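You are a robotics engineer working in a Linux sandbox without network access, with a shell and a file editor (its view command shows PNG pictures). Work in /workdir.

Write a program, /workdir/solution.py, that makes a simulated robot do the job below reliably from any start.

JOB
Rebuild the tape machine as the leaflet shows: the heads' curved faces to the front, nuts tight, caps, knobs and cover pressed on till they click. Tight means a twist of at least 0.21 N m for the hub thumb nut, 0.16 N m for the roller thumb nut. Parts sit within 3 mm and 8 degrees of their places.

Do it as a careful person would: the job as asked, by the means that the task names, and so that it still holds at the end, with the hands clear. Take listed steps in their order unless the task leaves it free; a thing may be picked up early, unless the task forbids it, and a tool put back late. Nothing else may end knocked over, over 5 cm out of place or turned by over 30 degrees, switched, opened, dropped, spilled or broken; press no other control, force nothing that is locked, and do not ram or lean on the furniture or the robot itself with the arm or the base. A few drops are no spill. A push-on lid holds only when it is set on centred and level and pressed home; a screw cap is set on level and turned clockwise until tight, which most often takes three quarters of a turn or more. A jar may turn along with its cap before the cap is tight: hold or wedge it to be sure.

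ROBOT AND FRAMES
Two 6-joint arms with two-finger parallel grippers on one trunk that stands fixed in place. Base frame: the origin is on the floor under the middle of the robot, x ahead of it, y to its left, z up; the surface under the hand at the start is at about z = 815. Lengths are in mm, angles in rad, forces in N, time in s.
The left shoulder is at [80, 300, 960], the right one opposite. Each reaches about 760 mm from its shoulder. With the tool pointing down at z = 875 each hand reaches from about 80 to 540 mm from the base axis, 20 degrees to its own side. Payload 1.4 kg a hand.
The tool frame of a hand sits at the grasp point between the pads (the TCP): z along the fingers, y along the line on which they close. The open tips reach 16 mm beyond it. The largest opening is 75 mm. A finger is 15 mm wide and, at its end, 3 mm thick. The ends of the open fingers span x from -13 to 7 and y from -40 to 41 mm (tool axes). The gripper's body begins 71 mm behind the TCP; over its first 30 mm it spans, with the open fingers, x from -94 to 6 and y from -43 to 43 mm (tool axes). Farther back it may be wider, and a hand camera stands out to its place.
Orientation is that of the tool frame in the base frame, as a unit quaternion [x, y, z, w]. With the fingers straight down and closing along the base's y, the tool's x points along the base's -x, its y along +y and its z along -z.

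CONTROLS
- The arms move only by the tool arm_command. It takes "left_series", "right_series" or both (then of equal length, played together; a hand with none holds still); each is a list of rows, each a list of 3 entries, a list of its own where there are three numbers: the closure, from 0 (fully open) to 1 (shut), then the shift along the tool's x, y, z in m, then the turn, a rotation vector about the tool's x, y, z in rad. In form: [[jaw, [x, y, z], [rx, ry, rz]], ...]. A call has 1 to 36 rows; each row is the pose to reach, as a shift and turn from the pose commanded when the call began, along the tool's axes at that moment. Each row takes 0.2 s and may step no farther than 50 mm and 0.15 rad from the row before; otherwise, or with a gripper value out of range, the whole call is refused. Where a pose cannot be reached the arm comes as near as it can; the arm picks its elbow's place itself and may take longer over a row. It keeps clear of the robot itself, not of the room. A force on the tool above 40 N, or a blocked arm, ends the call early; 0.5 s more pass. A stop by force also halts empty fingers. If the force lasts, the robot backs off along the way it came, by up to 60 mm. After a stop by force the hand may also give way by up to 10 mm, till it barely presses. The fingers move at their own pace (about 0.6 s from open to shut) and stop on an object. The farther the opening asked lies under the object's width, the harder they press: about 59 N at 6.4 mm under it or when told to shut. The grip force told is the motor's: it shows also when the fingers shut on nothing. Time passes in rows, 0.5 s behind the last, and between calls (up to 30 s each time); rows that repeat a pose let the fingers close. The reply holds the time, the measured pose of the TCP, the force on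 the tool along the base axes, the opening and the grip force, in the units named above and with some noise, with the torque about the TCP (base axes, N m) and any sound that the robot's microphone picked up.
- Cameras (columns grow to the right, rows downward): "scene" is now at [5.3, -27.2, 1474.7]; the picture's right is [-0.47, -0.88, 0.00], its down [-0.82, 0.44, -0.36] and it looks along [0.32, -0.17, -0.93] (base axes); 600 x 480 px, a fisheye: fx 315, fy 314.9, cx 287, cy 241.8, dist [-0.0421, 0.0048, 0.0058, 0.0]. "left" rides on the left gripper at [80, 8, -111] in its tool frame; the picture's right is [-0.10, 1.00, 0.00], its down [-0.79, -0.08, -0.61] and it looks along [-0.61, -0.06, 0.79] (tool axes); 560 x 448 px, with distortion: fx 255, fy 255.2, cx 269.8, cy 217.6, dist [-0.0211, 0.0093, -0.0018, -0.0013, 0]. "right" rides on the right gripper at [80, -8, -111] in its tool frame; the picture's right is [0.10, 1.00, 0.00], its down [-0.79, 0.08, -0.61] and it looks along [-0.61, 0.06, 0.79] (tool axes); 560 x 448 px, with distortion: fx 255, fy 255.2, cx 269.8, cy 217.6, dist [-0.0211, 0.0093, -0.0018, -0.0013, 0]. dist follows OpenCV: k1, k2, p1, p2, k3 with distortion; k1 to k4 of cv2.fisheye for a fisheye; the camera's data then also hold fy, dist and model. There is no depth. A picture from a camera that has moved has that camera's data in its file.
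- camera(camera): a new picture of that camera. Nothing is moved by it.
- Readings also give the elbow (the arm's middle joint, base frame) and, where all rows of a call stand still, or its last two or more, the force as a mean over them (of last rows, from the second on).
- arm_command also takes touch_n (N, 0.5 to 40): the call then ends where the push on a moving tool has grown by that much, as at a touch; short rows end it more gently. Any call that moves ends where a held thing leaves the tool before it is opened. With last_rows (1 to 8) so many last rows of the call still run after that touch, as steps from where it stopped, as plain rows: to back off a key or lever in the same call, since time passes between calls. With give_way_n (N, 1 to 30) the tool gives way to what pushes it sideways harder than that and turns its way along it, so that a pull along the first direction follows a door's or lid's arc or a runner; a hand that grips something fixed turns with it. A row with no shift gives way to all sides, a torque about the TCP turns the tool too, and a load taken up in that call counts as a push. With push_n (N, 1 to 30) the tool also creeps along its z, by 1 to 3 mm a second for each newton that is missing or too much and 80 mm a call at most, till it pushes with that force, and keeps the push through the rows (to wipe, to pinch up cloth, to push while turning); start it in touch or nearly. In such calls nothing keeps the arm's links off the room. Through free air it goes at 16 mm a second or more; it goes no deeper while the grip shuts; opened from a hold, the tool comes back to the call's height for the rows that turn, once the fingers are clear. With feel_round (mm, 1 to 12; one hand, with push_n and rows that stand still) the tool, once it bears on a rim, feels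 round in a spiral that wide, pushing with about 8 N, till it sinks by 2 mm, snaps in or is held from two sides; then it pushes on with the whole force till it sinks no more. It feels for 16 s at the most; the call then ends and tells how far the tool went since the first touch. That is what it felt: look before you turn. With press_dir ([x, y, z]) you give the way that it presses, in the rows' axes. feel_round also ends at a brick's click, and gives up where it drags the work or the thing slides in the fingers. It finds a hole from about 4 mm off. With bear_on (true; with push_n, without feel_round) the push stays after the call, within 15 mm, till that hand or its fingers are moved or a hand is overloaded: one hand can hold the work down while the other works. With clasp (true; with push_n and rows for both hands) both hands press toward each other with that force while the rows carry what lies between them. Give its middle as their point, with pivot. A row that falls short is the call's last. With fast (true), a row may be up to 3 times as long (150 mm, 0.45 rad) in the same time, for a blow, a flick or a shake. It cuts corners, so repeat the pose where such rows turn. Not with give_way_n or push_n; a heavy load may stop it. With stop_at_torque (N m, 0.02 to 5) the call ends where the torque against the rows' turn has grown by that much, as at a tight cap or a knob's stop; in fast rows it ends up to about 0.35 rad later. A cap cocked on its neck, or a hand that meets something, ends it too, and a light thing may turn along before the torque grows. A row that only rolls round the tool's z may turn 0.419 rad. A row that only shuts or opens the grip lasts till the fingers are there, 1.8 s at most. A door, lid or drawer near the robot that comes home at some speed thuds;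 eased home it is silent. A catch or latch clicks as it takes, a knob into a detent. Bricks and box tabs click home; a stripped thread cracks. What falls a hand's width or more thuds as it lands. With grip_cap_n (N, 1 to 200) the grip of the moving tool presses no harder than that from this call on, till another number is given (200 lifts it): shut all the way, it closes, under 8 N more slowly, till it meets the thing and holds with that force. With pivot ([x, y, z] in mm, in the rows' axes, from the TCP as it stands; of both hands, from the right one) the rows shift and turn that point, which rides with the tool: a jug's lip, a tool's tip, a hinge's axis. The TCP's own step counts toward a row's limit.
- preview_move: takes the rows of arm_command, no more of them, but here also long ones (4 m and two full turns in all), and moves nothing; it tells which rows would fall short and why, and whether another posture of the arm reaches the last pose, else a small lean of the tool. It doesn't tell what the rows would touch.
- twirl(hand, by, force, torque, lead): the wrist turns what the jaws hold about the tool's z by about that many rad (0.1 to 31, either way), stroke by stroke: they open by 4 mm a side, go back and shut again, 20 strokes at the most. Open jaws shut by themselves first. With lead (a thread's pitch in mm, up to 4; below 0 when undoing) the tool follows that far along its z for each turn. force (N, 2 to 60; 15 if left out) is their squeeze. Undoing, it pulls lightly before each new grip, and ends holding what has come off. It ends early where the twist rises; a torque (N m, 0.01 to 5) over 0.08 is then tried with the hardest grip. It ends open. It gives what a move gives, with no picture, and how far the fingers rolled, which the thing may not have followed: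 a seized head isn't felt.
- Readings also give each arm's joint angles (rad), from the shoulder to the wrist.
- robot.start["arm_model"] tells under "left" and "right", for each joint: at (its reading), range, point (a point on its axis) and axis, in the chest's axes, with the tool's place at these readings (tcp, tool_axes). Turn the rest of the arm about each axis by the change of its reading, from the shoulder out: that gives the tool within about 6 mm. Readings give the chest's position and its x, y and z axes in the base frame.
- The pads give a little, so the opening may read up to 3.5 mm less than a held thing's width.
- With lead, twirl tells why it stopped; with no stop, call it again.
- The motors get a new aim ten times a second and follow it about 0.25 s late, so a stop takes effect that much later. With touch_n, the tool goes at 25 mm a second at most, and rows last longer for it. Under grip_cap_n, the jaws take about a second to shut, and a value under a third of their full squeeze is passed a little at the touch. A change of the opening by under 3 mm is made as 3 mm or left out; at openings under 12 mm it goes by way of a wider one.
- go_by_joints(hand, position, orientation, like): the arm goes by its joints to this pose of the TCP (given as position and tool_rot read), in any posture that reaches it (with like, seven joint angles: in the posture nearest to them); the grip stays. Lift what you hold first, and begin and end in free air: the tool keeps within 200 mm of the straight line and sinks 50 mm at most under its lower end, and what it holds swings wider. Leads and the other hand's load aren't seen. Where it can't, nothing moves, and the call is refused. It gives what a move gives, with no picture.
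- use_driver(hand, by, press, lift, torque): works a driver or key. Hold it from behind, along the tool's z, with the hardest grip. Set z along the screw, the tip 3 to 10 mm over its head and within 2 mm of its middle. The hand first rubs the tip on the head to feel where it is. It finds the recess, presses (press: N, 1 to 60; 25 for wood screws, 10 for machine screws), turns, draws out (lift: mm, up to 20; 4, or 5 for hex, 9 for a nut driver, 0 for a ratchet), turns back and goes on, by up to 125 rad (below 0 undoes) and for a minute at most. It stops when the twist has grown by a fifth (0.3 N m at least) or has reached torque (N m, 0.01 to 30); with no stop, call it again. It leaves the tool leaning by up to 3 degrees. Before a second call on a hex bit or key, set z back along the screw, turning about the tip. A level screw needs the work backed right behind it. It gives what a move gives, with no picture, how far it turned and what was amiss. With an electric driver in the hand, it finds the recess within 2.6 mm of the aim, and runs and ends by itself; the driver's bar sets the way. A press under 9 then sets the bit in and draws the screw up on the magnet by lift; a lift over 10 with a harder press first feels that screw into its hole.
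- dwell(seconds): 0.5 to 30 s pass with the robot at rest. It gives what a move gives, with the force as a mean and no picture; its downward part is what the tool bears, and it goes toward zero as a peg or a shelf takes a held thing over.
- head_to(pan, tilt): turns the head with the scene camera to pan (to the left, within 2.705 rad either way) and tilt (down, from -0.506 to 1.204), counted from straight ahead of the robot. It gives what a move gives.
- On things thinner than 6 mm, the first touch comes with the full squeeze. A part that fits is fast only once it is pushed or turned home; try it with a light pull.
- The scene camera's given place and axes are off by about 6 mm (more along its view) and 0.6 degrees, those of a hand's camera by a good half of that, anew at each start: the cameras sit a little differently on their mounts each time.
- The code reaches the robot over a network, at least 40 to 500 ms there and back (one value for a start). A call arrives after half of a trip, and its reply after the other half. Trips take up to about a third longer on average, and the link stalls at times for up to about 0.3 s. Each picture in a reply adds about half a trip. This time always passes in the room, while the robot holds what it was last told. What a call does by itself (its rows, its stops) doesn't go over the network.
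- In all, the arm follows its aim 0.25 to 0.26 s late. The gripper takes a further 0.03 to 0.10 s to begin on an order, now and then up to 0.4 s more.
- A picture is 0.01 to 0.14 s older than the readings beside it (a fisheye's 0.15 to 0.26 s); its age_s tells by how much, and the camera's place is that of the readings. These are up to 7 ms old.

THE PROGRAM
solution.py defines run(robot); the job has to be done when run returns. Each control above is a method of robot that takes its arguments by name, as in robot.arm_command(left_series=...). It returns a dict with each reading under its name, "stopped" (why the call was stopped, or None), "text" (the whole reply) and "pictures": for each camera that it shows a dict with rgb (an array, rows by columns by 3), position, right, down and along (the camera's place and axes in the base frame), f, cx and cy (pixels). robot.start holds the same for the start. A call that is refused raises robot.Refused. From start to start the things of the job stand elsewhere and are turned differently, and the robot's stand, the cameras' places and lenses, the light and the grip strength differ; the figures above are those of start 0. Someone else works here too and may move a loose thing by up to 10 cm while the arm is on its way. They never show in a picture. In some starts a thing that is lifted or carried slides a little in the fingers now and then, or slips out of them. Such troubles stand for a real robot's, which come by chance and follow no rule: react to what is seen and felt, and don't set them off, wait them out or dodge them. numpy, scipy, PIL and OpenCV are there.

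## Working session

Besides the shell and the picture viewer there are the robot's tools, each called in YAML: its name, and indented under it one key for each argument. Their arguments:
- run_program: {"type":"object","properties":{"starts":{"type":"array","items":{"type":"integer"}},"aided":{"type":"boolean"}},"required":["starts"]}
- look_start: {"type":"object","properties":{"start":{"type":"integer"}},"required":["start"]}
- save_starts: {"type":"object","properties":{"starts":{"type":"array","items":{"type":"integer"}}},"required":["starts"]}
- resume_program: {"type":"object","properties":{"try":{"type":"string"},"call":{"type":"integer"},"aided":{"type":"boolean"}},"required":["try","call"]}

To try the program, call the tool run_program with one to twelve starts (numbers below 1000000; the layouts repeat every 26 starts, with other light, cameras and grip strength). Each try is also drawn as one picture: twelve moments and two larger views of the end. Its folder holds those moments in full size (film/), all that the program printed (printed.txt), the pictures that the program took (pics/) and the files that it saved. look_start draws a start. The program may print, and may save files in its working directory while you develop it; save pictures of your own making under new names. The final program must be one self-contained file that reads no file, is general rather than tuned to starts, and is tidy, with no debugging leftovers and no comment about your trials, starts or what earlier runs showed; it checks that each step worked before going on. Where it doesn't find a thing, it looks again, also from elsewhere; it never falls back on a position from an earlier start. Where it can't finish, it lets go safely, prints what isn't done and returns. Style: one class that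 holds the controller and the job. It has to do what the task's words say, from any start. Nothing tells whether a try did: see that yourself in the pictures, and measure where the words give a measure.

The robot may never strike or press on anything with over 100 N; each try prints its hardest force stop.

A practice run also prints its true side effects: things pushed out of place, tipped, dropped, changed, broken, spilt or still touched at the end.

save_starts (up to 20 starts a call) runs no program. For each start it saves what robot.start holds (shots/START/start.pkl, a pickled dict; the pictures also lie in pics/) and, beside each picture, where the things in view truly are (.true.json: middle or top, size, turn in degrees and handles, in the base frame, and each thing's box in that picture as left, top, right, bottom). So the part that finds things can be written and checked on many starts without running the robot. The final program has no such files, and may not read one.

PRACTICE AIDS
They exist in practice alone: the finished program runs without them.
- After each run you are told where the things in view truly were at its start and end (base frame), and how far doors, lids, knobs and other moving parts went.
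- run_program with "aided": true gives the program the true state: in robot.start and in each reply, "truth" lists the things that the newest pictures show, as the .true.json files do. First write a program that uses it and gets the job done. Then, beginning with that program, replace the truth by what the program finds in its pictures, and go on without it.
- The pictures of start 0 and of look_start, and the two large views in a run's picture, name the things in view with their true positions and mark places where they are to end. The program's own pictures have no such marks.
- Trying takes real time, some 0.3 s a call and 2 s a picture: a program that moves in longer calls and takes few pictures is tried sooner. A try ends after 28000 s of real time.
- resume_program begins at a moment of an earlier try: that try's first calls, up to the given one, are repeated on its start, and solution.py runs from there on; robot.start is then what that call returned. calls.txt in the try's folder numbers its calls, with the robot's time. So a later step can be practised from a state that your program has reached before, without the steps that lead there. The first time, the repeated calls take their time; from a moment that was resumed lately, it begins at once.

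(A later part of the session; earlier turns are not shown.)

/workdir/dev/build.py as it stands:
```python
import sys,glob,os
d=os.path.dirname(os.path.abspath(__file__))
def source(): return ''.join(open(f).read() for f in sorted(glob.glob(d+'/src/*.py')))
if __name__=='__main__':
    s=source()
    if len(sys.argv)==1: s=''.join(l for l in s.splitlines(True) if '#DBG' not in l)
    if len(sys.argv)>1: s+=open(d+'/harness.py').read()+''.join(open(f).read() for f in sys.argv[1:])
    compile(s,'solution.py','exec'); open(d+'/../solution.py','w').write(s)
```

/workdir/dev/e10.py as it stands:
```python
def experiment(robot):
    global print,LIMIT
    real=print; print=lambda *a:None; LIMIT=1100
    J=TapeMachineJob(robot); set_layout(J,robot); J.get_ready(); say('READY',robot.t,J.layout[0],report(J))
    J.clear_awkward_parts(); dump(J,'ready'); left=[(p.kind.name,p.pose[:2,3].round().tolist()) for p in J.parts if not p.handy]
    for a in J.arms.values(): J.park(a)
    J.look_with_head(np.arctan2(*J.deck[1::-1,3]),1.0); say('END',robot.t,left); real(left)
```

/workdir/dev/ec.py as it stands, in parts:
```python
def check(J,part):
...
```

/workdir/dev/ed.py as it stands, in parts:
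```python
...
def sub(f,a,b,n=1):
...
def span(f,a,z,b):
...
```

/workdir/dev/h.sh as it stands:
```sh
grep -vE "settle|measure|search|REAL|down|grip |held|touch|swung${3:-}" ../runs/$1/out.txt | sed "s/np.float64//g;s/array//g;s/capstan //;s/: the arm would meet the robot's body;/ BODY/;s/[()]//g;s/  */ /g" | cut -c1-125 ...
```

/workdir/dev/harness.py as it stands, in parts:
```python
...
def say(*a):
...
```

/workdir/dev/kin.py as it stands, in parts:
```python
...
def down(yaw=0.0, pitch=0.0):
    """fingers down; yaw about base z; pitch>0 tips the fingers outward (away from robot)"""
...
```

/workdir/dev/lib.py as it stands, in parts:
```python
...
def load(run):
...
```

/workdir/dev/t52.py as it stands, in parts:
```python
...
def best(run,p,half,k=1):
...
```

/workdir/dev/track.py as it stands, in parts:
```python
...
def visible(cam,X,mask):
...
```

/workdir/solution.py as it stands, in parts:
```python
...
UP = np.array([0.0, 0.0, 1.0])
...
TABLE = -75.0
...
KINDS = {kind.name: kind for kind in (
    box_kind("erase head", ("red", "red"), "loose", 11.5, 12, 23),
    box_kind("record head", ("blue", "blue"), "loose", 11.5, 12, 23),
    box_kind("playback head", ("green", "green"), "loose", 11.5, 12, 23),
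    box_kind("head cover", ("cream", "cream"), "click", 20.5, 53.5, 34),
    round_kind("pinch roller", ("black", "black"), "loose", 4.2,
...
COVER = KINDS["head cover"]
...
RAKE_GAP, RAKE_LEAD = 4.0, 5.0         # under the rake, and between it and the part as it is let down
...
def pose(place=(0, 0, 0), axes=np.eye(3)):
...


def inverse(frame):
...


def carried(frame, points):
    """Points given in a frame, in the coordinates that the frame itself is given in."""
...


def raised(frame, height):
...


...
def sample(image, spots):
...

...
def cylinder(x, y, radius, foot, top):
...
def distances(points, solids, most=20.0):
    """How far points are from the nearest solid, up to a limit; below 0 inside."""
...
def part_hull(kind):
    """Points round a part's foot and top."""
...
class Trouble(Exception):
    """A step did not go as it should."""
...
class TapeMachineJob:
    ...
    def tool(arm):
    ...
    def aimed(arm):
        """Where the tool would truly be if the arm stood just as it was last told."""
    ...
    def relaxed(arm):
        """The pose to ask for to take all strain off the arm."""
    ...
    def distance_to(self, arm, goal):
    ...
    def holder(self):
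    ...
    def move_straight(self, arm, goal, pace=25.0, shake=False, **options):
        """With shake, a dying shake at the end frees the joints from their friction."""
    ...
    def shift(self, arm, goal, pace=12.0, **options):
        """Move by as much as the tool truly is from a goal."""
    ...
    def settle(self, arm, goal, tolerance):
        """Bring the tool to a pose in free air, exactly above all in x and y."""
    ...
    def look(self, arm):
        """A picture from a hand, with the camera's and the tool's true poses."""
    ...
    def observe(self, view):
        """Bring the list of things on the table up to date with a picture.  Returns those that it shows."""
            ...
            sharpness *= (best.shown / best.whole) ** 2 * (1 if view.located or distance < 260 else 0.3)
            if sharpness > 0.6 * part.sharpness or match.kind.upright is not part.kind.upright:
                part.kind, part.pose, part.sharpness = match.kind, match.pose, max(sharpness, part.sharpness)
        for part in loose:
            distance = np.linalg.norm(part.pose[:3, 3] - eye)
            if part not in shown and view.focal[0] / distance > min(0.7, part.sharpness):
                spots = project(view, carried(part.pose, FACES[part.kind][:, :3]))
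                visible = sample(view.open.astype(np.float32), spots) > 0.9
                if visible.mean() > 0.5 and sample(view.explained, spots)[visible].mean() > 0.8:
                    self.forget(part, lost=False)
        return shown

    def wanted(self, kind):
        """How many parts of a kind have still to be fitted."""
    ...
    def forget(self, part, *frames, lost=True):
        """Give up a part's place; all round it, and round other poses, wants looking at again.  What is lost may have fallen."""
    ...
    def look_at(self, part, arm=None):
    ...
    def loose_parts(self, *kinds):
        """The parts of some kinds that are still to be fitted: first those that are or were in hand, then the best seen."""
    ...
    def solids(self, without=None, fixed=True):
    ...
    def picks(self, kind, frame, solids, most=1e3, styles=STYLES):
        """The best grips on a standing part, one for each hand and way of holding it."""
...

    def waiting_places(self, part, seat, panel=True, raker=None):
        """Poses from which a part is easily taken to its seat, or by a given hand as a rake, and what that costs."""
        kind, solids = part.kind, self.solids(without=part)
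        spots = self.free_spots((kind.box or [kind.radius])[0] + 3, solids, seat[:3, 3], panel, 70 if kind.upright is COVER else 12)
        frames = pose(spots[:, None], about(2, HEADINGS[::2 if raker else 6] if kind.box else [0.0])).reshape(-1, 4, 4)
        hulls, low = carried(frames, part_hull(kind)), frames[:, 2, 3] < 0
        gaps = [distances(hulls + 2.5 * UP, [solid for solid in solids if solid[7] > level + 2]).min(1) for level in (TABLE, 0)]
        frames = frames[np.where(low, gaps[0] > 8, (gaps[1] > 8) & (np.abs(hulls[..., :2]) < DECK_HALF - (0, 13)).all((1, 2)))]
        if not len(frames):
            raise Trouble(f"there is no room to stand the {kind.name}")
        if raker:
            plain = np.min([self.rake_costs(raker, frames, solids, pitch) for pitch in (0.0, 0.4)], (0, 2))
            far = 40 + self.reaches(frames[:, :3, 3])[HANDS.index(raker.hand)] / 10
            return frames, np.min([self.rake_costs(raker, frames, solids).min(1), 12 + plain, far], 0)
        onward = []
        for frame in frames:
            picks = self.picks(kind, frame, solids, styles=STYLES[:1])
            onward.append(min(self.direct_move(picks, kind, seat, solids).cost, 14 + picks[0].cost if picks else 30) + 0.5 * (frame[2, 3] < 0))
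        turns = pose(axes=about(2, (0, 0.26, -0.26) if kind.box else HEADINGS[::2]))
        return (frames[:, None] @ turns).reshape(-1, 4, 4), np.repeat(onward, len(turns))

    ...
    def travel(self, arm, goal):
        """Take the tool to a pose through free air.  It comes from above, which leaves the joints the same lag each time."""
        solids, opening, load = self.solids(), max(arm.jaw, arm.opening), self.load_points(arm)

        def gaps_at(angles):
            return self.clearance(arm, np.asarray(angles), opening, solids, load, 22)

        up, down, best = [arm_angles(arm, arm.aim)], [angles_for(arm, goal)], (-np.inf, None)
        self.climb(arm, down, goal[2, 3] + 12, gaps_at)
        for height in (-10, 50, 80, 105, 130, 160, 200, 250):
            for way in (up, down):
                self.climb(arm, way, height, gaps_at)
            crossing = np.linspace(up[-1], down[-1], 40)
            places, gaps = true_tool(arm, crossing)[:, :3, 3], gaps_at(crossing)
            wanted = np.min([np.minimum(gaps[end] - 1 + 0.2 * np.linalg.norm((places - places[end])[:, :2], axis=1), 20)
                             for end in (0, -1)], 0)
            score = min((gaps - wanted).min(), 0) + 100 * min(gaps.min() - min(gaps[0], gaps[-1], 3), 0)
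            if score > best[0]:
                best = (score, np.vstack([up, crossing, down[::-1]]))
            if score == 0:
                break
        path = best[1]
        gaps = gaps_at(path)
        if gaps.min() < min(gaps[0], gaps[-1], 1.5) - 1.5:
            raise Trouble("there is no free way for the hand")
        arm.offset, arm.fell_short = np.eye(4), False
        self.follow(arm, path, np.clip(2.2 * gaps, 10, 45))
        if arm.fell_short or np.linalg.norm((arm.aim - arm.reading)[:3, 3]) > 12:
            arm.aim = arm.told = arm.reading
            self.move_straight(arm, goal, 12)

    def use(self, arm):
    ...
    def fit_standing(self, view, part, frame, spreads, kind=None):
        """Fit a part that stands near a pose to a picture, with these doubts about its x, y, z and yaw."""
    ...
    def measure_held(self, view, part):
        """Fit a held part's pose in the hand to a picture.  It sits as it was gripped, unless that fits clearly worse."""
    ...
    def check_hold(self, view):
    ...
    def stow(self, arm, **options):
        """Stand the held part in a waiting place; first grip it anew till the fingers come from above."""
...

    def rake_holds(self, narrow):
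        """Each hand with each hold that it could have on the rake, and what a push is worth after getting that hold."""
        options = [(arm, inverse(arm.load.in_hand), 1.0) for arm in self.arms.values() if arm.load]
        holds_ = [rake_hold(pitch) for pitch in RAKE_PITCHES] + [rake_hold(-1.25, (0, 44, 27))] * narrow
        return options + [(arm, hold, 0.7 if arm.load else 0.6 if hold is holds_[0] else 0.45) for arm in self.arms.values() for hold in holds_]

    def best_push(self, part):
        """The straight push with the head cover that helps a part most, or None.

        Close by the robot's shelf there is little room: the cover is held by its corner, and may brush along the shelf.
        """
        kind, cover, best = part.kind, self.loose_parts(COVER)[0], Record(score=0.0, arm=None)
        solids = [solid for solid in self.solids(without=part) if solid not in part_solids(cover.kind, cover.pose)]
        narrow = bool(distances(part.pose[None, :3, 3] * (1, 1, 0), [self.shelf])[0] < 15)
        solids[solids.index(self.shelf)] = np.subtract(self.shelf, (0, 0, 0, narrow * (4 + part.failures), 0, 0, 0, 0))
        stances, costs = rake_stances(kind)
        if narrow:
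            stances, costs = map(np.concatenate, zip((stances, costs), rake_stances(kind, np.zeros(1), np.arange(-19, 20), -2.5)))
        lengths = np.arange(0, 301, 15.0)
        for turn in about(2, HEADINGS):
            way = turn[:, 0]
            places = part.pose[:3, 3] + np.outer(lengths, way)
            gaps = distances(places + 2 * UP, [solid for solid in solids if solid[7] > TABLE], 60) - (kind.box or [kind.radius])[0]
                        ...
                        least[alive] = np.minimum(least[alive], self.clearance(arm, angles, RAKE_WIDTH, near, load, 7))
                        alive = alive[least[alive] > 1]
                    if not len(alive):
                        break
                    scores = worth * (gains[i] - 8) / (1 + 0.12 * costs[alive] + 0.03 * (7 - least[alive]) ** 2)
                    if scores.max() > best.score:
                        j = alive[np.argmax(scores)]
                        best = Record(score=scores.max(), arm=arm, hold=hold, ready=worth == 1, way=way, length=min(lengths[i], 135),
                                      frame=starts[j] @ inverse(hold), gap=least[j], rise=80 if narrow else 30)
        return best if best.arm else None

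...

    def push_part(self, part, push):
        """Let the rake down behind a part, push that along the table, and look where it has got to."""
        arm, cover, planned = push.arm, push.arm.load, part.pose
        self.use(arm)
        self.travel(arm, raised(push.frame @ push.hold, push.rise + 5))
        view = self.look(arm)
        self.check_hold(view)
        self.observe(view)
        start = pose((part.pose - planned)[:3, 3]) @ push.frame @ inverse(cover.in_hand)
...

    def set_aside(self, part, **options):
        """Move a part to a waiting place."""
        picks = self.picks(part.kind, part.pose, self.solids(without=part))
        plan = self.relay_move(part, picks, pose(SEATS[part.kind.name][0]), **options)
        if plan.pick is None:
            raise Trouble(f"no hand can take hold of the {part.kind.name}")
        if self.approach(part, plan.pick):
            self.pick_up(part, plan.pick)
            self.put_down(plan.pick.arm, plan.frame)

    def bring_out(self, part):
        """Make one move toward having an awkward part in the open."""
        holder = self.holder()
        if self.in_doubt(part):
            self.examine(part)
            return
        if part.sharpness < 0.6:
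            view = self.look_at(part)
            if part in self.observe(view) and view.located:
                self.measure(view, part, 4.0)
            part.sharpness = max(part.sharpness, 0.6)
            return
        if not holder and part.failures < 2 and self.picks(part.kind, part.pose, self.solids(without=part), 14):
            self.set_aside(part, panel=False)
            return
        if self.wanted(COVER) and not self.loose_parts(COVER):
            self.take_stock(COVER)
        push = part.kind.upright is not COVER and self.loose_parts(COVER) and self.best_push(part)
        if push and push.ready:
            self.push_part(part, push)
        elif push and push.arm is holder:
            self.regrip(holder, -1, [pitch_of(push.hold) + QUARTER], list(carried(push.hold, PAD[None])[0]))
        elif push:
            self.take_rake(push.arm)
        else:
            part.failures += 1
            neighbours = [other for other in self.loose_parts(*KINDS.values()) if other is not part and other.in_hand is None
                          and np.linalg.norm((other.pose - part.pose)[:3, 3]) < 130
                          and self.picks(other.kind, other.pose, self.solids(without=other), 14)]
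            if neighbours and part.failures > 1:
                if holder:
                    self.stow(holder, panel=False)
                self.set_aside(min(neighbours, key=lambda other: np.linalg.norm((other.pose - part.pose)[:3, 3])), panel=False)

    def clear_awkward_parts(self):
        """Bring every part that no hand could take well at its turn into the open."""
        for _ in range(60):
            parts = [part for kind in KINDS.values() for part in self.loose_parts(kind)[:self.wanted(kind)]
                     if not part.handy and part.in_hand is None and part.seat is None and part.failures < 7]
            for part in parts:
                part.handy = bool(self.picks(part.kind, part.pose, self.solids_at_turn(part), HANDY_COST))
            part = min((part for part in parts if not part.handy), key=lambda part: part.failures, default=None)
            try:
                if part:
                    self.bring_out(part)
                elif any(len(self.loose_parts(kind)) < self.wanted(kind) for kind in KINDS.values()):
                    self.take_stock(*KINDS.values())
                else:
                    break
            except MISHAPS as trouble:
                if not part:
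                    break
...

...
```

```bash
cd /workdir/dev; cat ed.py; cat > /tmp/e1.py <<'E'
from ed import *
span('75_rake','    def push_part(self, part, push):','    def set_aside(self', '''    def lower_rake(self, arm, start, push):
        """Let the rake down, and return the tool's pose there, or None where it meets something on the way.

        In the narrows it is first laid lightly against the shelf, which then guides it past the deck.
        """
        if push.narrow:
            ahead = self.deck[0, :3]
            gap = distances(carried(start @ arm.load.in_hand, part_hull(COVER)), [self.shelf]).min()
            self.settle(arm, pose((8 - gap) * ahead + push.rise * UP) @ start, 1.5)
            self.shift(arm, pose((-5 - gap) * ahead + push.rise * UP) @ start, 6)
            say('  against',gap.round(1),(self.tool(arm)-start)[:3,3],arm.force) #DBG
            start = pose(ahead * ((self.tool(arm) - start)[:3, 3] @ ahead)) @ start
        else:
            self.settle(arm, raised(start, push.rise), 1.5)
        for height in np.linspace(push.rise, 0, 1 + push.rise // 26)[1:]:
            self.shift(arm, raised(start, height), 10)
            say('  lowered',round(height),(raised(start,height)-self.tool(arm))[:3,3],arm.force) #DBG
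            if self.distance_to(arm, raised(start, height)) > 12:
                return None
        if self.distance_to(arm, start) > 4:
            self.shift(arm, start, 10)
        return start if self.distance_to(arm, start) < 7 else None

    def push_part(self, part, push):
        """Let the rake down behind a part, push that along the table, and look where it has got to."""
        arm, cover, planned, off_shelf = push.arm, push.arm.load, part.pose, pose(10 * push.narrow * self.deck[0, :3])
        self.use(arm)
        self.travel(arm, off_shelf @ raised(push.frame @ push.hold, push.rise + 5))
        view = self.look(arm)
        self.check_hold(view)
        self.observe(view)
        start = pose((part.pose - planned)[:3, 3]) @ push.frame @ inverse(cover.in_hand)
        if part not in self.parts or np.linalg.norm((start - push.frame @ push.hold)[:3, 3]) > 4 + push.gap + 3 * push.narrow:
            return
        start = self.lower_rake(arm, start, push)
        lowered = start is not None
        for length in np.linspace(0, push.length + RAKE_LEAD, 2 + int(push.length / 40)) if lowered else ():
            self.shift(arm, pose(push.way * length) @ start, 10)
            part.pose = pose(push.way * max((self.tool(arm) - start)[:3, 3] @ push.way - RAKE_LEAD, 0)) @ planned
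            say('  pushed',round(length),(pose(push.way*length)@start-self.tool(arm))[:3,3],arm.force) #DBG
            if self.distance_to(arm, pose(push.way * length) @ start) > 14:
                break
        self.move_straight(arm, pose(12 * UP - 5 * lowered * push.way) @ self.relaxed(arm), 10, wait=False)
        if push.narrow:
            self.move_straight(arm, raised(self.aimed(arm), push.rise * lowered + 1), 15, wait=False)
            self.move_straight(arm, off_shelf @ self.aimed(arm), 10, wait=False)
        part.sharpness = 0.0
        view = self.look_at(part, arm)
        self.measure_held(view, cover)
        self.observe(view)
        say('  now',part in self.parts,part.kind.name,part.pose[:2,3].round(),self.check(part)) #DBG
        if not lowered:
            raise Trouble(f"the head cover did not come down behind the {part.kind.name}")
        if np.linalg.norm((part.pose - planned)[:3, 3]) > 25:
            part.failures = 0

''')
sub('75_rake','''        narrow = bool(distances(part.pose[None, :3, 3] * (1, 1, 0), [self.shelf])[0] < 15)
''','''        narrow = self.by_shelf(part)
''')
sub('75_rake','''    def rake_holds(self, narrow):''','''    def by_shelf(self, part):
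        return bool(distances(part.pose[None, :3, 3] * (1, 1, 0), [self.shelf])[0] < 15)

    def rake_holds(self, narrow):''')
sub('75_rake','''gap=least[j], rise=80 if narrow else 30)''','''gap=least[j], narrow=narrow, rise=80 if narrow else 30)''')
sub('75_rake','''    def bring_out(self, part):''','''    def make_room(self, part):
        """Set aside the nearest of a part's neighbours that is easily gripped.  Returns whether there is one."""
        def gap(other):
            return np.linalg.norm((other.pose - part.pose)[:3, 3])

        neighbours = [other for other in self.loose_parts(*KINDS.values()) if other is not part and other.in_hand is None
                      and other.seat is None and gap(other) < 135 and self.picks(other.kind, other.pose, self.solids(without=other), 14)]
        if neighbours:
            if self.holder():
                self.stow(self.holder(), panel=False)
            self.set_aside(min(neighbours, key=gap), panel=False, keep_free=[cylinder(*part.pose[:2, 3], 170, TABLE, TABLE + 10)])
        return bool(neighbours)

    def bring_out(self, part):''')
sub('75_rake','''        if self.wanted(COVER) and not self.loose_parts(COVER):
''','''        if not holder and not part.failures and self.by_shelf(part) and self.make_room(part):
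            return
        if self.wanted(COVER) and not self.loose_parts(COVER):
''')
span('75_rake','''            neighbours = [other for other in self.loose_parts(*KINDS.values()) if other is not part and other.in_hand is None
                          and np''','    def clear_awkward_parts','''            for double in self.loose_parts(part.kind.upright)[self.wanted(part.kind):]:
                if np.linalg.norm((double.pose - part.pose)[:3, 3]) < 80:
                    self.forget(double, lost=False)
            if part.failures > 1:
                self.make_room(part)

''')
sub('60_plan','def waiting_places(self, part, seat, panel=True, raker=None):','def waiting_places(self, part, seat, panel=True, raker=None, keep_free=()):')
sub('60_plan','''[0] + 3, solids, seat[:3, 3], panel, 70 if kind.upright is COVER else 12)''','''[0] + 3, [*solids, *keep_free], seat[:3, 3], panel,
                                70 if kind.upright is COVER else 12)''')
sub('60_plan','''goal)], (-np.inf, None)
''','''goal)], (-np.inf, None, 0)
''')
sub('60_plan','''np.vstack([up, crossing, down[::-1]]))''','''np.vstack([up, crossing, down[::-1]]), len(up))''')
sub('60_plan','''        path = best[1]
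        gaps = gaps_at(path)
        if gaps.min() < min(gaps[0], gaps[-1], 1.5) - 1.5:
''','''        _, path, risen = best
        gaps = gaps_at(path)
        if gaps[risen:].min() < min(gaps[0], gaps[-1], 1.5) - 1.5:
''')
sub('55_see','''                if visible.mean() > 0.5 and sample(view.explained, spots)[visible].mean() > 0.8:
''','''                if (visible.mean() > 0.5 and sample(view.explained, spots)[visible].mean() > 0.8
                        and self.fit_standing(view, part, part.pose, (3, 3, 1, 0.15)).share < 0.65):
''')
E
PYTHONPATH=. python3 /tmp/e1.py; grep -n -A14 "^def distances" src/*.py | cut -d- -f3-; diff -r src src_034 | grep -c '^[<>]'; python3 build.py aid.py ec.py e10.py && python3 -m py_compile ../solution.py && echo ok; grep -n "^    def lower_rake\|^    def set_aside\|^    def clear_awk\|^    def push_part\|^    def make_room" ../solution.py
```

```text
"""tiny edit helpers: from ed import *"""
import os
def _f(f): return f if os.path.exists(f) else f'/workdir/dev/src/{f}.py'
def sub(f,a,b,n=1):
    f=_f(f); s=open(f).read(); assert s.count(a)>=1,('missing',f,a[:60]); assert n==0 or s.count(a)==n,('count',s.count(a),a[:60]); open(f,'w').write(s.replace(a,b))
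def span(f,a,z,b):
    f=_f(f); s=open(f).read(); i=s.index(a); j=s.index(z,i+1) if z else len(s); open(f,'w').write(s[:i]+b+s[j:])
src/40_models.py:13:def distances(points, solids, most=20.0):
    """How far points are from the nearest solid, up to a limit; below 0 inside."""
    x, y, z = points.reshape(-1, 3).T.copy()
    nearest = np.full(len(x), float(most))
    for cx, cy, yaw, deep, wide, radius, foot, top in solids:
        reach = np.hypot(deep, wide) + radius + most
        near = np.flatnonzero((z < top + most) & (np.abs(x - cx) < reach) & (np.abs(y - cy) < reach))
        if len(near):
            dx, dy = x[near] - cx, y[near] - cy
            along = np.abs(dx * np.cos(yaw) + dy * np.sin(yaw)) - deep
            across = np.abs(dy * np.cos(yaw) - dx * np.sin(yaw)) - wide
            gap = corner_distance(corner_distance(along, across) - radius, np.maximum(foot - z[near], z[near] - top))
            nearest[near] = np.minimum(nearest[near], gap)
    return nearest.reshape(points.shape[:-1])

94
ok
2303:    def lower_rake(self, arm, start, push):
2326:    def push_part(self, part, push):
2359:    def set_aside(self, part, **options):
2370:    def make_room(self, part):
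2418:    def clear_awkward_parts(self):
```

run_program:
  starts: [2,28,54,80,106,132,210,6,10]
  aided: true

```text
start 2: the program ran to its end; ended at 308 s after 89 calls; force stops 0; side effects: none; picture: runs/035_start2/film.png
truly, at the start (base frame, mm): reel table middle [512.0, -80.0, 747.0], turned 25.0 degrees; hub adaptor middle [409.0, 302.0, 753.0], turned 154.0 degrees; guide roller middle [184.0, 133.0, 750.0], turned 154.0 degrees; reel table middle [513.0, -222.0, 747.0], turned 64.0 degrees; hub adaptor middle [439.0, -400.0, 753.0], turned 98.0 degrees; guide roller middle [520.0, -556.0, 750.0], turned 4.0 degrees; erase head middle [206.0, 190.0, 751.0], turned -122.0 degrees; record head middle [261.0, 203.0, 751.0], turned -64.0 degrees; playback head middle [294.0, 93.0, 751.0], turned -122.0 degrees; capstan sleeve middle [169.0, 14.0, 752.0], turned -9.0 degrees; hub thumb nut middle [415.0, 149.0, 748.0], turned -79.0 degrees; roller cap middle [281.0, 298.0, 747.0], turned -102.0 degrees; level knob middle [193.0, 236.0, 750.0], turned 103.0 degrees; hub thumb nut middle [296.0, -446.0, 748.0], turned -86.0 degrees; roller cap middle [381.0, -536.0, 747.0], turned -86.0 degrees; level knob middle [375.0, -396.0, 750.0], turned -98.0 degrees
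truly, at the end (base frame, mm): reel table middle [512.0, -80.0, 747.0], turned 25.0 degrees; hub adaptor middle [409.0, 302.0, 753.0], turned 154.0 degrees; guide roller middle [321.0, 228.0, 750.0], turned 139.0 degrees; reel table middle [513.0, -222.0, 747.0], turned 64.0 degrees; hub adaptor middle [439.0, -400.0, 753.0], turned 98.0 degrees; guide roller middle [520.0, -556.0, 750.0], turned 4.0 degrees; erase head middle [206.0, 190.0, 751.0], turned -122.0 degrees; record head middle [261.0, 203.0, 751.0], turned -64.0 degrees; playback head middle [294.0, 93.0, 751.0], turned -122.0 degrees; pinch roller middle [273.0, -637.0, 750.0], turned -13.0 degrees; hub thumb nut middle [415.0, 149.0, 748.0], turned -79.0 degrees; roller cap middle [281.0, 298.0, 747.0], turned -102.0 degrees; level knob middle [193.0, 236.0, 750.0], turned 103.0 degrees; hub thumb nut middle [296.0, -446.0, 748.0], turned -86.0 degrees; roller cap middle [381.0, -536.0, 747.0], turned -86.0 degrees; level knob middle [375.0, -396.0, 750.0], turned -98.0 degrees
[]

start 28: the program ran to its end; ended at 275 s after 86 calls; force stops 0; side effects: none; picture: runs/035_start28/film.png
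truly, at the start (base frame, mm): reel table middle [512.0, -80.0, 747.0], turned 25.0 degrees; hub adaptor middle [409.0, 302.0, 753.0], turned 154.0 degrees; guide roller middle [184.0, 133.0, 750.0], turned 154.0 degrees; reel table middle [513.0, -222.0, 747.0], turned 64.0 degrees; hub adaptor middle [439.0, -400.0, 753.0], turned 98.0 degrees; guide roller middle [520.0, -556.0, 750.0], turned 4.0 degrees; erase head middle [206.0, 190.0, 751.0], turned -122.0 degrees; record head middle [261.0, 203.0, 751.0], turned -64.0 degrees; playback head middle [294.0, 93.0, 751.0], turned -122.0 degrees; capstan sleeve middle [169.0, 14.0, 752.0], turned -9.0 degrees; pinch roller middle [273.0, -637.0, 750.0], turned -13.0 degrees; hub thumb nut middle [415.0, 149.0, 748.0], turned -79.0 degrees; roller cap middle [281.0, 298.0, 747.0], turned -102.0 degrees; level knob middle [193.0, 236.0, 750.0], turned 103.0 degrees; hub thumb nut middle [296.0, -446.0, 748.0], turned -86.0 degrees; roller cap middle [381.0, -536.0, 747.0], turned -86.0 degrees
truly, at the end (base frame, mm): reel table middle [512.0, -80.0, 747.0], turned 25.0 degrees; hub adaptor middle [409.0, 302.0, 753.0], turned 154.0 degrees; guide roller middle [320.0, 227.0, 750.0], turned 139.0 degrees; reel table middle [513.0, -222.0, 747.0], turned 64.0 degrees; hub adaptor middle [439.0, -400.0, 753.0], turned 98.0 degrees; guide roller middle [520.0, -556.0, 750.0], turned 4.0 degrees; erase head middle [206.0, 190.0, 751.0], turned -122.0 degrees; record head middle [261.0, 203.0, 751.0], turned -64.0 degrees; playback head middle [294.0, 93.0, 751.0], turned -122.0 degrees; pinch roller middle [273.0, -637.0, 750.0], turned -13.0 degrees; hub thumb nut middle [415.0, 149.0, 748.0], turned -79.0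 degrees; roller cap middle [281.0, 298.0, 747.0], turned -102.0 degrees; level knob middle [193.0, 236.0, 750.0], turned 103.0 degrees; hub thumb nut middle [296.0, -446.0, 748.0], turned -86.0 degrees; roller cap middle [381.0, -536.0, 747.0], turned -86.0 degrees; level knob middle [375.0, -396.0, 750.0], turned -98.0 degrees
[('roller thumb nut', [-82.0, -256.0])]

start 54: the program ran to its end; ended at 893 s after 221 calls; force stops 0; side effects: none; picture: runs/035_start54/film.png
truly, at the start (base frame, mm): reel table middle [512.0, -80.0, 747.0], turned 25.0 degrees; hub adaptor middle [409.0, 302.0, 753.0], turned 154.0 degrees; guide roller middle [184.0, 133.0, 750.0], turned 154.0 degrees; reel table middle [513.0, -222.0, 747.0], turned 64.0 degrees; hub adaptor middle [439.0, -400.0, 753.0], turned 98.0 degrees; guide roller middle [520.0, -556.0, 750.0], turned 4.0 degrees; erase head middle [206.0, 190.0, 751.0], turned -122.0 degrees; record head middle [261.0, 203.0, 751.0], turned -64.0 degrees; playback head middle [294.0, 93.0, 751.0], turned -122.0 degrees; capstan sleeve middle [169.0, 14.0, 752.0], turned -9.0 degrees; hub thumb nut middle [415.0, 149.0, 748.0], turned -79.0 degrees; roller cap middle [281.0, 298.0, 747.0], turned -102.0 degrees; level knob middle [193.0, 236.0, 750.0], turned 103.0 degrees; hub thumb nut middle [296.0, -446.0, 748.0], turned -86.0 degrees; roller cap middle [381.0, -536.0, 747.0], turned -86.0 degrees; level knob middle [375.0, -396.0, 750.0], turned -98.0 degrees
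truly, at the end (base frame, mm): reel table middle [512.0, -80.0, 747.0], turned 25.0 degrees; hub adaptor middle [409.0, 302.0, 753.0], turned 154.0 degrees; guide roller middle [318.0, 235.0, 750.0], turned 140.0 degrees; reel table middle [513.0, -222.0, 747.0], turned 64.0 degrees; hub adaptor middle [439.0, -400.0, 753.0], turned 98.0 degrees; guide roller middle [520.0, -556.0, 750.0], turned 4.0 degrees; erase head middle [158.0, 115.0, 751.0], turned -120.0 degrees; record head middle [261.0, 203.0, 751.0], turned -64.0 degrees; playback head middle [363.0, 192.0, 751.0], turned -150.0 degrees; capstan sleeve middle [166.0, 73.0, 752.0], turned -22.0 degrees; pinch roller middle [273.0, -637.0, 750.0], turned -13.0 degrees; hub thumb nut middle [415.0, 149.0, 748.0], turned -79.0 degrees; roller cap middle [281.0, 298.0, 747.0], turned -102.0 degrees; level knob middle [344.0, 292.0, 750.0], turned 134.0 degrees; hub thumb nut middle [296.0, -446.0, 748.0], turned -86.0 degrees; roller cap middle [381.0, -536.0, 747.0], turned -86.0 degrees
[('capstan sleeve', [-158.0, 200.0]), ('erase head', [-166.0, 249.0]), ('hub thumb nut', [91.0, 278.0])]

start 80: the program ran to its end; ended at 270 s after 77 calls; force stops 0; side effects: none; picture: runs/035_start80/film.png
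truly, at the start (base frame, mm): reel table middle [512.0, -80.0, 747.0], turned 25.0 degrees; hub adaptor middle [409.0, 302.0, 753.0], turned 154.0 degrees; guide roller middle [184.0, 133.0, 750.0], turned 154.0 degrees; reel table middle [513.0, -222.0, 747.0], turned 64.0 degrees; hub adaptor middle [439.0, -400.0, 753.0], turned 98.0 degrees; guide roller middle [520.0, -556.0, 750.0], turned 4.0 degrees; erase head middle [206.0, 190.0, 751.0], turned -122.0 degrees; record head middle [261.0, 203.0, 751.0], turned -64.0 degrees; playback head middle [294.0, 93.0, 751.0], turned -122.0 degrees; capstan sleeve middle [169.0, 14.0, 752.0], turned -9.0 degrees; pinch roller middle [273.0, -637.0, 750.0], turned -13.0 degrees; hub thumb nut middle [415.0, 149.0, 748.0], turned -79.0 degrees; roller cap middle [281.0, 298.0, 747.0], turned -102.0 degrees; level knob middle [193.0, 236.0, 750.0], turned 103.0 degrees; hub thumb nut middle [296.0, -446.0, 748.0], turned -86.0 degrees; roller cap middle [381.0, -536.0, 747.0], turned -86.0 degrees
truly, at the end (base frame, mm): reel table middle [512.0, -80.0, 747.0], turned 25.0 degrees; hub adaptor middle [409.0, 302.0, 753.0], turned 154.0 degrees; guide roller middle [188.0, 154.0, 750.0], turned 140.0 degrees; reel table middle [513.0, -222.0, 747.0], turned 64.0 degrees; hub adaptor middle [439.0, -400.0, 753.0], turned 98.0 degrees; guide roller middle [520.0, -556.0, 750.0], turned 4.0 degrees; erase head middle [206.0, 190.0, 751.0], turned -122.0 degrees; record head middle [261.0, 203.0, 751.0], turned -64.0 degrees; playback head middle [294.0, 93.0, 751.0], turned -122.0 degrees; capstan sleeve middle [167.0, 147.0, 752.0], turned -23.0 degrees; pinch roller middle [273.0, -637.0, 750.0], turned -13.0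 degrees; hub thumb nut middle [415.0, 149.0, 748.0], turned -79.0 degrees; roller cap middle [281.0, 298.0, 747.0], turned -102.0 degrees; level knob middle [193.0, 236.0, 750.0], turned 103.0 degrees; hub thumb nut middle [296.0, -446.0, 748.0], turned -86.0 degrees; roller cap middle [381.0, -536.0, 747.0], turned -86.0 degrees
[('level knob', [-132.0, 365.0]), ('roller thumb nut', [-82.0, -257.0])]

start 106: the program ran to its end; ended at 295 s after 82 calls; force stops 0; side effects: none; picture: runs/035_start106/film.png
truly, at the start (base frame, mm): reel table middle [512.0, -80.0, 747.0], turned 25.0 degrees; hub adaptor middle [409.0, 302.0, 753.0], turned 154.0 degrees; guide roller middle [184.0, 133.0, 750.0], turned 154.0 degrees; reel table middle [513.0, -222.0, 747.0], turned 64.0 degrees; hub adaptor middle [439.0, -400.0, 753.0], turned 98.0 degrees; guide roller middle [520.0, -556.0, 750.0], turned 4.0 degrees; erase head middle [206.0, 190.0, 751.0], turned -122.0 degrees; record head middle [261.0, 203.0, 751.0], turned -64.0 degrees; playback head middle [294.0, 93.0, 751.0], turned -122.0 degrees; capstan sleeve middle [169.0, 14.0, 752.0], turned -9.0 degrees; pinch roller middle [273.0, -637.0, 750.0], turned -13.0 degrees; hub thumb nut middle [415.0, 149.0, 748.0], turned -79.0 degrees; roller cap middle [281.0, 298.0, 747.0], turned -102.0 degrees; level knob middle [193.0, 236.0, 750.0], turned 103.0 degrees; hub thumb nut middle [296.0, -446.0, 748.0], turned -86.0 degrees; roller cap middle [381.0, -536.0, 747.0], turned -86.0 degrees
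truly, at the end (base frame, mm): reel table middle [512.0, -80.0, 747.0], turned 25.0 degrees; hub adaptor middle [409.0, 302.0, 753.0], turned 154.0 degrees; guide roller middle [184.0, 133.0, 750.0], turned 154.0 degrees; reel table middle [513.0, -222.0, 747.0], turned 64.0 degrees; hub adaptor middle [439.0, -400.0, 753.0], turned 98.0 degrees; guide roller middle [520.0, -556.0, 750.0], turned 4.0 degrees; erase head middle [206.0, 190.0, 751.0], turned -122.0 degrees; record head middle [261.0, 203.0, 751.0], turned -64.0 degrees; playback head middle [294.0, 93.0, 751.0], turned -122.0 degrees; pinch roller middle [273.0, -637.0, 750.0], turned -13.0 degrees; hub thumb nut middle [415.0, 149.0, 748.0], turned -79.0 degrees; roller cap middle [281.0, 298.0, 747.0], turned -102.0 degrees; level knob middle [193.0, 236.0, 750.0], turned 103.0 degrees; hub thumb nut middle [296.0, -446.0, 748.0], turned -86.0 degrees; roller cap middle [381.0, -536.0, 747.0], turned -86.0 degrees; level knob middle [375.0, -396.0, 750.0], turned -98.0 degrees
[('capstan sleeve', [-158.0, 146.0]), ('level knob', [-166.0, 121.0])]

start 132: the program ran to its end; ended at 330 s after 98 calls; force stops 0; side effects: none; picture: runs/035_start132/film.png
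truly, at the start (base frame, mm): reel table middle [512.0, -80.0, 747.0], turned 25.0 degrees; hub adaptor middle [409.0, 302.0, 753.0], turned 154.0 degrees; guide roller middle [184.0, 133.0, 750.0], turned 154.0 degrees; reel table middle [513.0, -222.0, 747.0], turned 64.0 degrees; hub adaptor middle [439.0, -400.0, 753.0], turned 98.0 degrees; guide roller middle [520.0, -556.0, 750.0], turned 4.0 degrees; erase head middle [206.0, 190.0, 751.0], turned -122.0 degrees; record head middle [261.0, 203.0, 751.0], turned -64.0 degrees; playback head middle [294.0, 93.0, 751.0], turned -122.0 degrees; capstan sleeve middle [169.0, 14.0, 752.0], turned -9.0 degrees; pinch roller middle [273.0, -637.0, 750.0], turned -13.0 degrees; hub thumb nut middle [415.0, 149.0, 748.0], turned -79.0 degrees; roller cap middle [281.0, 298.0, 747.0], turned -102.0 degrees; level knob middle [193.0, 236.0, 750.0], turned 103.0 degrees; hub thumb nut middle [296.0, -446.0, 748.0], turned -86.0 degrees; roller cap middle [381.0, -536.0, 747.0], turned -86.0 degrees
truly, at the end (base frame, mm): reel table middle [512.0, -80.0, 747.0], turned 25.0 degrees; hub adaptor middle [409.0, 302.0, 753.0], turned 154.0 degrees; guide roller middle [322.0, 231.0, 750.0], turned 140.0 degrees; reel table middle [513.0, -222.0, 747.0], turned 64.0 degrees; hub adaptor middle [439.0, -400.0, 753.0], turned 98.0 degrees; guide roller middle [520.0, -556.0, 750.0], turned 4.0 degrees; erase head middle [206.0, 190.0, 751.0], turned -122.0 degrees; record head middle [261.0, 203.0, 751.0], turned -64.0 degrees; playback head middle [294.0, 93.0, 751.0], turned -122.0 degrees; pinch roller middle [273.0, -637.0, 750.0], turned -13.0 degrees; hub thumb nut middle [415.0, 149.0, 748.0], turned -79.0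 degrees; roller cap middle [281.0, 298.0, 747.0], turned -102.0 degrees; level knob middle [193.0, 236.0, 750.0], turned 103.0 degrees; hub thumb nut middle [296.0, -446.0, 748.0], turned -86.0 degrees; roller cap middle [381.0, -536.0, 747.0], turned -86.0 degrees; level knob middle [375.0, -396.0, 750.0], turned -98.0 degrees
[('head cover', [-80.0, -340.0])]

start 210: the program ran to its end; ended at 364 s after 99 calls; force stops 0; side effects: none; picture: runs/035_start210/film.png
truly, at the start (base frame, mm): reel table middle [512.0, -80.0, 747.0], turned 25.0 degrees; hub adaptor middle [409.0, 302.0, 753.0], turned 154.0 degrees; guide roller middle [184.0, 133.0, 750.0], turned 154.0 degrees; reel table middle [513.0, -222.0, 747.0], turned 64.0 degrees; hub adaptor middle [439.0, -400.0, 753.0], turned 98.0 degrees; guide roller middle [520.0, -556.0, 750.0], turned 4.0 degrees; erase head middle [206.0, 190.0, 751.0], turned -122.0 degrees; record head middle [261.0, 203.0, 751.0], turned -64.0 degrees; playback head middle [294.0, 93.0, 751.0], turned -122.0 degrees; capstan sleeve middle [169.0, 14.0, 752.0], turned -9.0 degrees; pinch roller middle [273.0, -637.0, 750.0], turned -13.0 degrees; hub thumb nut middle [415.0, 149.0, 748.0], turned -79.0 degrees; roller cap middle [281.0, 298.0, 747.0], turned -102.0 degrees; level knob middle [193.0, 236.0, 750.0], turned 103.0 degrees; hub thumb nut middle [296.0, -446.0, 748.0], turned -86.0 degrees; roller cap middle [381.0, -536.0, 747.0], turned -86.0 degrees
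truly, at the end (base frame, mm): reel table middle [512.0, -80.0, 747.0], turned 25.0 degrees; hub adaptor middle [409.0, 302.0, 753.0], turned 154.0 degrees; guide roller middle [320.0, 230.0, 750.0], turned 140.0 degrees; reel table middle [513.0, -222.0, 747.0], turned 64.0 degrees; hub adaptor middle [439.0, -400.0, 753.0], turned 98.0 degrees; guide roller middle [520.0, -556.0, 750.0], turned 4.0 degrees; erase head middle [206.0, 190.0, 751.0], turned -122.0 degrees; record head middle [261.0, 203.0, 751.0], turned -64.0 degrees; playback head middle [294.0, 93.0, 751.0], turned -122.0 degrees; pinch roller middle [273.0, -637.0, 750.0], turned -13.0 degrees; hub thumb nut middle [415.0, 149.0, 748.0], turned -79.0 degrees; roller cap middle [281.0, 298.0, 747.0], turned -102.0 degrees; level knob middle [193.0, 236.0, 750.0], turned 103.0 degrees; hub thumb nut middle [296.0, -446.0, 748.0], turned -86.0 degrees; roller cap middle [381.0, -536.0, 747.0], turned -86.0 degrees; level knob middle [375.0, -396.0, 750.0], turned -98.0 degrees
[]

start 6: the program ran to its end; ended at 286 s after 94 calls; force stops 0; side effects: none; picture: runs/035_start6/film.png
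truly, at the start (base frame, mm): reel table middle [382.0, 550.0, 747.0], turned 102.0 degrees; hub adaptor middle [491.0, 333.0, 753.0], turned 11.0 degrees; guide roller middle [473.0, 419.0, 750.0], turned 137.0 degrees; reel table middle [227.0, -393.0, 747.0], turned -157.0 degrees; hub adaptor middle [582.0, -369.0, 753.0], turned -22.0 degrees; guide roller middle [562.0, -289.0, 750.0], turned 170.0 degrees; erase head middle [252.0, 345.0, 751.0], turned -102.0 degrees; record head middle [222.0, 195.0, 751.0], turned -98.0 degrees; playback head middle [250.0, 265.0, 751.0], turned -75.0 degrees; capstan sleeve middle [528.0, 270.0, 752.0], turned 118.0 degrees; pinch roller middle [245.0, -488.0, 750.0], turned -66.0 degrees; hub thumb nut middle [337.0, 254.0, 748.0], turned -69.0 degrees; roller cap middle [419.0, 325.0, 747.0], turned 8.0 degrees; level knob middle [288.0, 422.0, 750.0], turned -66.0 degrees; hub thumb nut middle [288.0, -238.0, 748.0], turned -2.0 degrees; roller cap middle [301.0, -339.0, 747.0], turned -101.0 degrees
truly, at the end (base frame, mm): reel table middle [382.0, 550.0, 747.0], turned 102.0 degrees; hub adaptor middle [491.0, 333.0, 753.0], turned 11.0 degrees; guide roller middle [473.0, 419.0, 750.0], turned 137.0 degrees; reel table middle [227.0, -393.0, 747.0], turned -157.0 degrees; hub adaptor middle [582.0, -369.0, 753.0], turned -22.0 degrees; guide roller middle [562.0, -289.0, 750.0], turned 170.0 degrees; erase head middle [252.0, 345.0, 751.0], turned -102.0 degrees; record head middle [210.0, 293.0, 751.0], turned -83.0 degrees; playback head middle [250.0, 265.0, 751.0], turned -75.0 degrees; pinch roller middle [245.0, -488.0, 750.0], turned -66.0 degrees; hub thumb nut middle [337.0, 254.0, 748.0], turned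 -69.0 degrees; roller cap middle [419.0, 325.0, 747.0], turned 8.0 degrees; level knob middle [288.0, 422.0, 750.0], turned -66.0 degrees; hub thumb nut middle [288.0, -238.0, 748.0], turned -2.0 degrees; roller cap middle [301.0, -339.0, 747.0], turned -101.0 degrees; level knob middle [371.0, -313.0, 750.0], turned 39.0 degrees
[]

start 10: the program ran to its end; ended at 331 s after 103 calls; force stops 0; side effects: none; picture: runs/035_start10/film.png
truly, at the start (base frame, mm): reel table middle [476.0, 362.0, 747.0], turned 176.0 degrees; hub adaptor middle [502.0, 479.0, 753.0], turned 61.0 degrees; guide roller middle [320.0, 586.0, 750.0], turned -69.0 degrees; reel table middle [516.0, -295.0, 747.0], turned 92.0 degrees; hub adaptor middle [486.0, -182.0, 753.0], turned -170.0 degrees; guide roller middle [230.0, 61.0, 750.0], turned -57.0 degrees; erase head middle [300.0, 423.0, 751.0], turned -89.0 degrees; record head middle [231.0, 379.0, 751.0], turned -96.0 degrees; playback head middle [284.0, 353.0, 751.0], turned -56.0 degrees; capstan sleeve middle [374.0, 300.0, 752.0], turned -120.0 degrees; pinch roller middle [324.0, -402.0, 750.0], turned 70.0 degrees; hub thumb nut middle [331.0, 291.0, 748.0], turned -93.0 degrees; roller cap middle [413.0, 492.0, 747.0], turned 66.0 degrees; level knob middle [235.0, 459.0, 750.0], turned 169.0 degrees; hub thumb nut middle [370.0, -154.0, 748.0], turned -104.0 degrees; roller cap middle [476.0, -354.0, 747.0], turned -87.0 degrees
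truly, at the end (base frame, mm): reel table middle [476.0, 362.0, 747.0], turned 176.0 degrees; hub adaptor middle [502.0, 479.0, 753.0], turned 61.0 degrees; guide roller middle [320.0, 586.0, 750.0], turned -69.0 degrees; reel table middle [516.0, -295.0, 747.0], turned 92.0 degrees; hub adaptor middle [486.0, -182.0, 753.0], turned -170.0 degrees; guide roller middle [231.0, -209.0, 750.0], turned -43.0 degrees; erase head middle [300.0, 423.0, 751.0], turned -89.0 degrees; record head middle [231.0, 379.0, 751.0], turned -96.0 degrees; playback head middle [284.0, 353.0, 751.0], turned -56.0 degrees; capstan sleeve middle [374.0, 300.0, 752.0], turned -120.0 degrees; pinch roller middle [324.0, -402.0, 750.0], turned 70.0 degrees; hub thumb nut middle [331.0, 291.0, 748.0], turned -93.0 degrees; level knob middle [235.0, 459.0, 750.0], turned 169.0 degrees; hub thumb nut middle [370.0, -154.0, 748.0], turned -104.0 degrees; roller cap middle [476.0, -354.0, 747.0], turned -87.0 degrees; level knob middle [394.0, -300.0, 750.0], turned -17.0 degrees
[]
```

```bash
cd /workdir/dev; for s in 2 28 80 132 210; do echo "-- $s"; grep -E "against|lowered|pushed|now|TROUBLE|SHORT|aside" ../runs/035_start$s/out.txt | sed "s/np.float64//g;s/array//g;s/[()]//g;s/  */ /g;s/capstan //" | cut -c1-70 | grep -vE "lowered 27|pushed (0|35|70|105) " | head -12 | tr '\n' '|'; echo; done; echo; ./h.sh 035_start106 30 '|READY'
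```

```text
-- 2
== aside guide roller 94.6 30 [-140. 262.] 'left', 0.4, 2.3, [ 0., 360| against -1.2 [-2.39 -1.11 77.95] [ 1.4 1.5 -0.2]| lowered 53 [ 0.59 -1.43 -2.83] [-0.4 -0.3 0.5]| lowered 0 [-0.12 -0.04 -0.42] [0.3 0.8 0.2]| pushed 140 [ 0.16 -1.69 -0.06] [-2.2 -4.5 -1. ]| now True sleeve [-156. 277.] T[0. 0. 0.] 0|
-- 28
== aside guide roller 89.3 30 [-140. 262.] 'left', 0.4, 2.3, [ 0., 360| against -1.2 [-2.37 0.75 79.78] [ 1.3 0.2 -1.1]| lowered 53 [ 0.42 -0.09 -3.14] [ 0. -0.6 1. ]| lowered 0 [-0.66 -0.65 -0.82] [ 0.2 -0.2 0.9]| pushed 140 [-0.3 -1.44 -0.66] [-3.9 -8.2 -1.1]| now True sleeve [-151. 278.] T[-4. -0. 0.] 0|
-- 80
 against -0.9 [-2.62 -0.95 79.69] [1.8 3. 0.3]| lowered 53 [ 1.26 -2.24 -2.85] [0.5 1.5 1.4]| lowered 0 [-0.06 0.56 0.09] [0.2 0.2 0.6]| pushed 140 [ 0.98 -0.29 0.2 ] [-1.9 -3.7 -0.6]| now True sleeve [-129. 282.] T[-28. -6. 0.] 0|
-- 132
== aside guide roller 99.3 30 [-137. 262.] 'left', 0.4, 2.3, [ 0., 360| against -1.0 [-1.91 -1.19 79.84] [-1.9 -3.8 -1.5]| lowered 53 [ 0.37 -1.62 -2.04] [ 0.3 -0.5 0.6]| lowered 0 [ 0.31 -0.52 0.17] [0.2 0.4 1.2]| pushed 140 [-0.31 -4.64 -1.66] [-3. -8.9 -1.5]| now True sleeve [-155. 287.] T[ 1. -0. 0.] 0|
-- 210
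== aside guide roller 98.8 30 [-140. 262.] 'left', 0.6, 2.5, [ 0., 360|== aside head cover 147.8 40 [-144. -348.] 'right', 0.0, 3.5, [-40., 2| against -1.2 [-2.04 -0.38 78.18] [ 1.6 -4.2 0.6]| lowered 53 [ 1.18 -0.59 -1.53] [ 2.8 -4.9 1. ]| lowered 0 [-0.07 -0.2 -0.21] [-0.2 -0.4 0.6]| pushed 32 [0.77 1.89 1.21] [ 0.3 -1.6 -1.1]| pushed 63 [ 0.39 -0.49 -0.27] [ 0.6 -1.5 -0.1]| pushed 95 [-1.25 0.4 -0.17] [ 1. -2.2 -0.8]| now True sleeve [-157. 233.] T[ 1. -1. 0.] 0|

== aside level knob 92.6 30 [-145. 258.] 'left', 1.8, 2.9, [ 0., 360., -75.]
== push sleeve 131.6 33 [-158. 146.] None
== push sleeve 131.6 33 [-158. 146.] None
== push sleeve 131.6 33 [-158. 146.] None
== push sleeve 131.6 33 [-158. 146.] None
== push sleeve 131.6 33 [-158. 146.] None
== push sleeve 131.6 33 [-158. 146.] None
== push sleeve 131.6 33 [-158. 146.] None
END 294.8 ['sleeve', [-158.0, 146.0], 'level knob', [-166.0, 121.0]]
```

```bash
cd /workdir/dev; ./h.sh 035_start54 44 '|READY|lowered 27|pushed 0'
```

```text
== aside guide roller 96.3 30 [-139. 262.] 'left', 1.7, 3.6, [ 0., 360., -75.]
== push sleeve 147.2 41 [-156. 142.] 'left', -1.25, False, [0., 1.], 60.0, 8, 1.9, [-0. , -0.12, 0.99]
== rake left 147.2 41 [-144. -357. -75.] inf
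== aside head cover 147.2 41 [-144. -357.] 'right', 0.0, 3.2, [-40., 280., -75.]
== push sleeve 203.4 53 [-156. 142.] 'left', -1.25, False, [0., 1.], 60.0, 8, 1.9, [-0. , -0.12, 0.99]
== rake left 203.4 53 [-41. 282. -75.] 1.2673035369872194
== push sleeve 251.0 61 [-156. 142.] 'left', -1.25, False, [0., 1.], 60.0, 13, 1.9, [-0. , -0.12, 0.99]
== push sleeve 277.5 69 [-156. 142.] 'left', -1.25, True, [0., 1.], 60.0, 18, 1.9, [-0. , -0.12, 0.99]
 against -0.5 [-3.25 -0.57 78.16] [ 1.6 -2.1 0. ]
 lowered 53 [-0.12 -0.55 -1.11] [ 0.3 -2.9 -0.5]
 lowered 0 [-0.09 0.48 1.61] [-1.2 1.3 0.7]
 pushed 32 [-0.36 2.57 -0.59] [ 0.6 -1.9 -0.3]
 pushed 65 [ 0.11 0.58 -0.11] [ 1.3 -3.2 -1.5]
 now True sleeve [-160. 203.] T[ 3. -2. 0.] 0
== push sleeve 327.6 83 [-157. 202.] None
== push sleeve 327.6 83 [-157. 202.] None
== aside erase head 381.9 95 [-120. 319.] 'left', 0.0, 0.7, [-80., 400., -75.]
 TROUBLE 405.9 what the fingers met is not as wide as the erase head
== push sleeve 407.8 104 [-157. 202.] None
== aside playback head 407.8 104 [-31. 220.] 'left', 2.7, 4.0, [ 40., 320., -75.]
== push sleeve 454.3 114 [-157. 202.] None
== push sleeve 454.3 114 [-157. 202.] None
== push sleeve 454.3 114 [-157. 202.] None
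== aside erase head 489.4 116 [-164. 245.] 'left', 12.5, 14.2, [-80., 380., -75.]
== aside level knob 522.5 118 [-129. 362.] 'left', 0.3, 1.3, [ 20., 420., -75.]
== push erase head 572.1 128 [-167. 242.] None
== push erase head 572.1 128 [-167. 242.] None
== push erase head 572.1 128 [-167. 242.] None
== push erase head 572.1 128 [-167. 242.] None
== push erase head 572.1 128 [-167. 242.] 'right', -1.25, False, [0., 1.], 45.0, 3, 1.1, [ 0.11, -0. , 0.99]
== rake right 572.1 128 [144. 298. -75.] inf
== aside head cover 572.1 128 [144. 298.] 'left', 0.3, 1.1, [ 0., 100., 0.]
== push erase head 626.4 138 [-167. 242.] 'right', -1.25, False, [0., 1.], 45.0, 3, 1.1, [ 0.11, -0. , 0.99]
== rake right 626.4 138 [ -1. 100. 0.] 0.8076383268316851
== push erase head 653.5 145 [-167. 242.] 'right', -1.25, False, [0., 1.], 45.0, 4, 1.1, [ 0.11, -0. , 0.99]
== push erase head 680.3 153 [-167. 242.] 'right', -1.24, True, [0., 1.], 45.0, 6, 1.1, [0.11, 0. , 0.99]
 against -2.1 [ 0.58 0.29 79.96] [ 2. 2.2 -0.1]
 lowered 53 [-0.02 -0.71 -3.12] [-3.3 -7.5 -1.1]
 lowered 0 [ 1.28 0.71 -15.85] [2.6 1. 8.1]
 now True erase head [-165. 244.] T[-1. -1. -0.] 0
== push erase head 736.6 170 [-159. 243.] 'right', -1.28, True, [0., 1.], 30.0, 7, 1.3, [ 0.11, -0. , 0.99]
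 against -3.0 [ 2.36 -0.12 77.48] [1.2 0.7 0.8]
 lowered 53 [ 0.79 0.24 -3.18] [-2. -5.8 -1.1]
 lowered 0 [ 1.47 -1.12 -15.62] [2.5 1.8 8.3]
```

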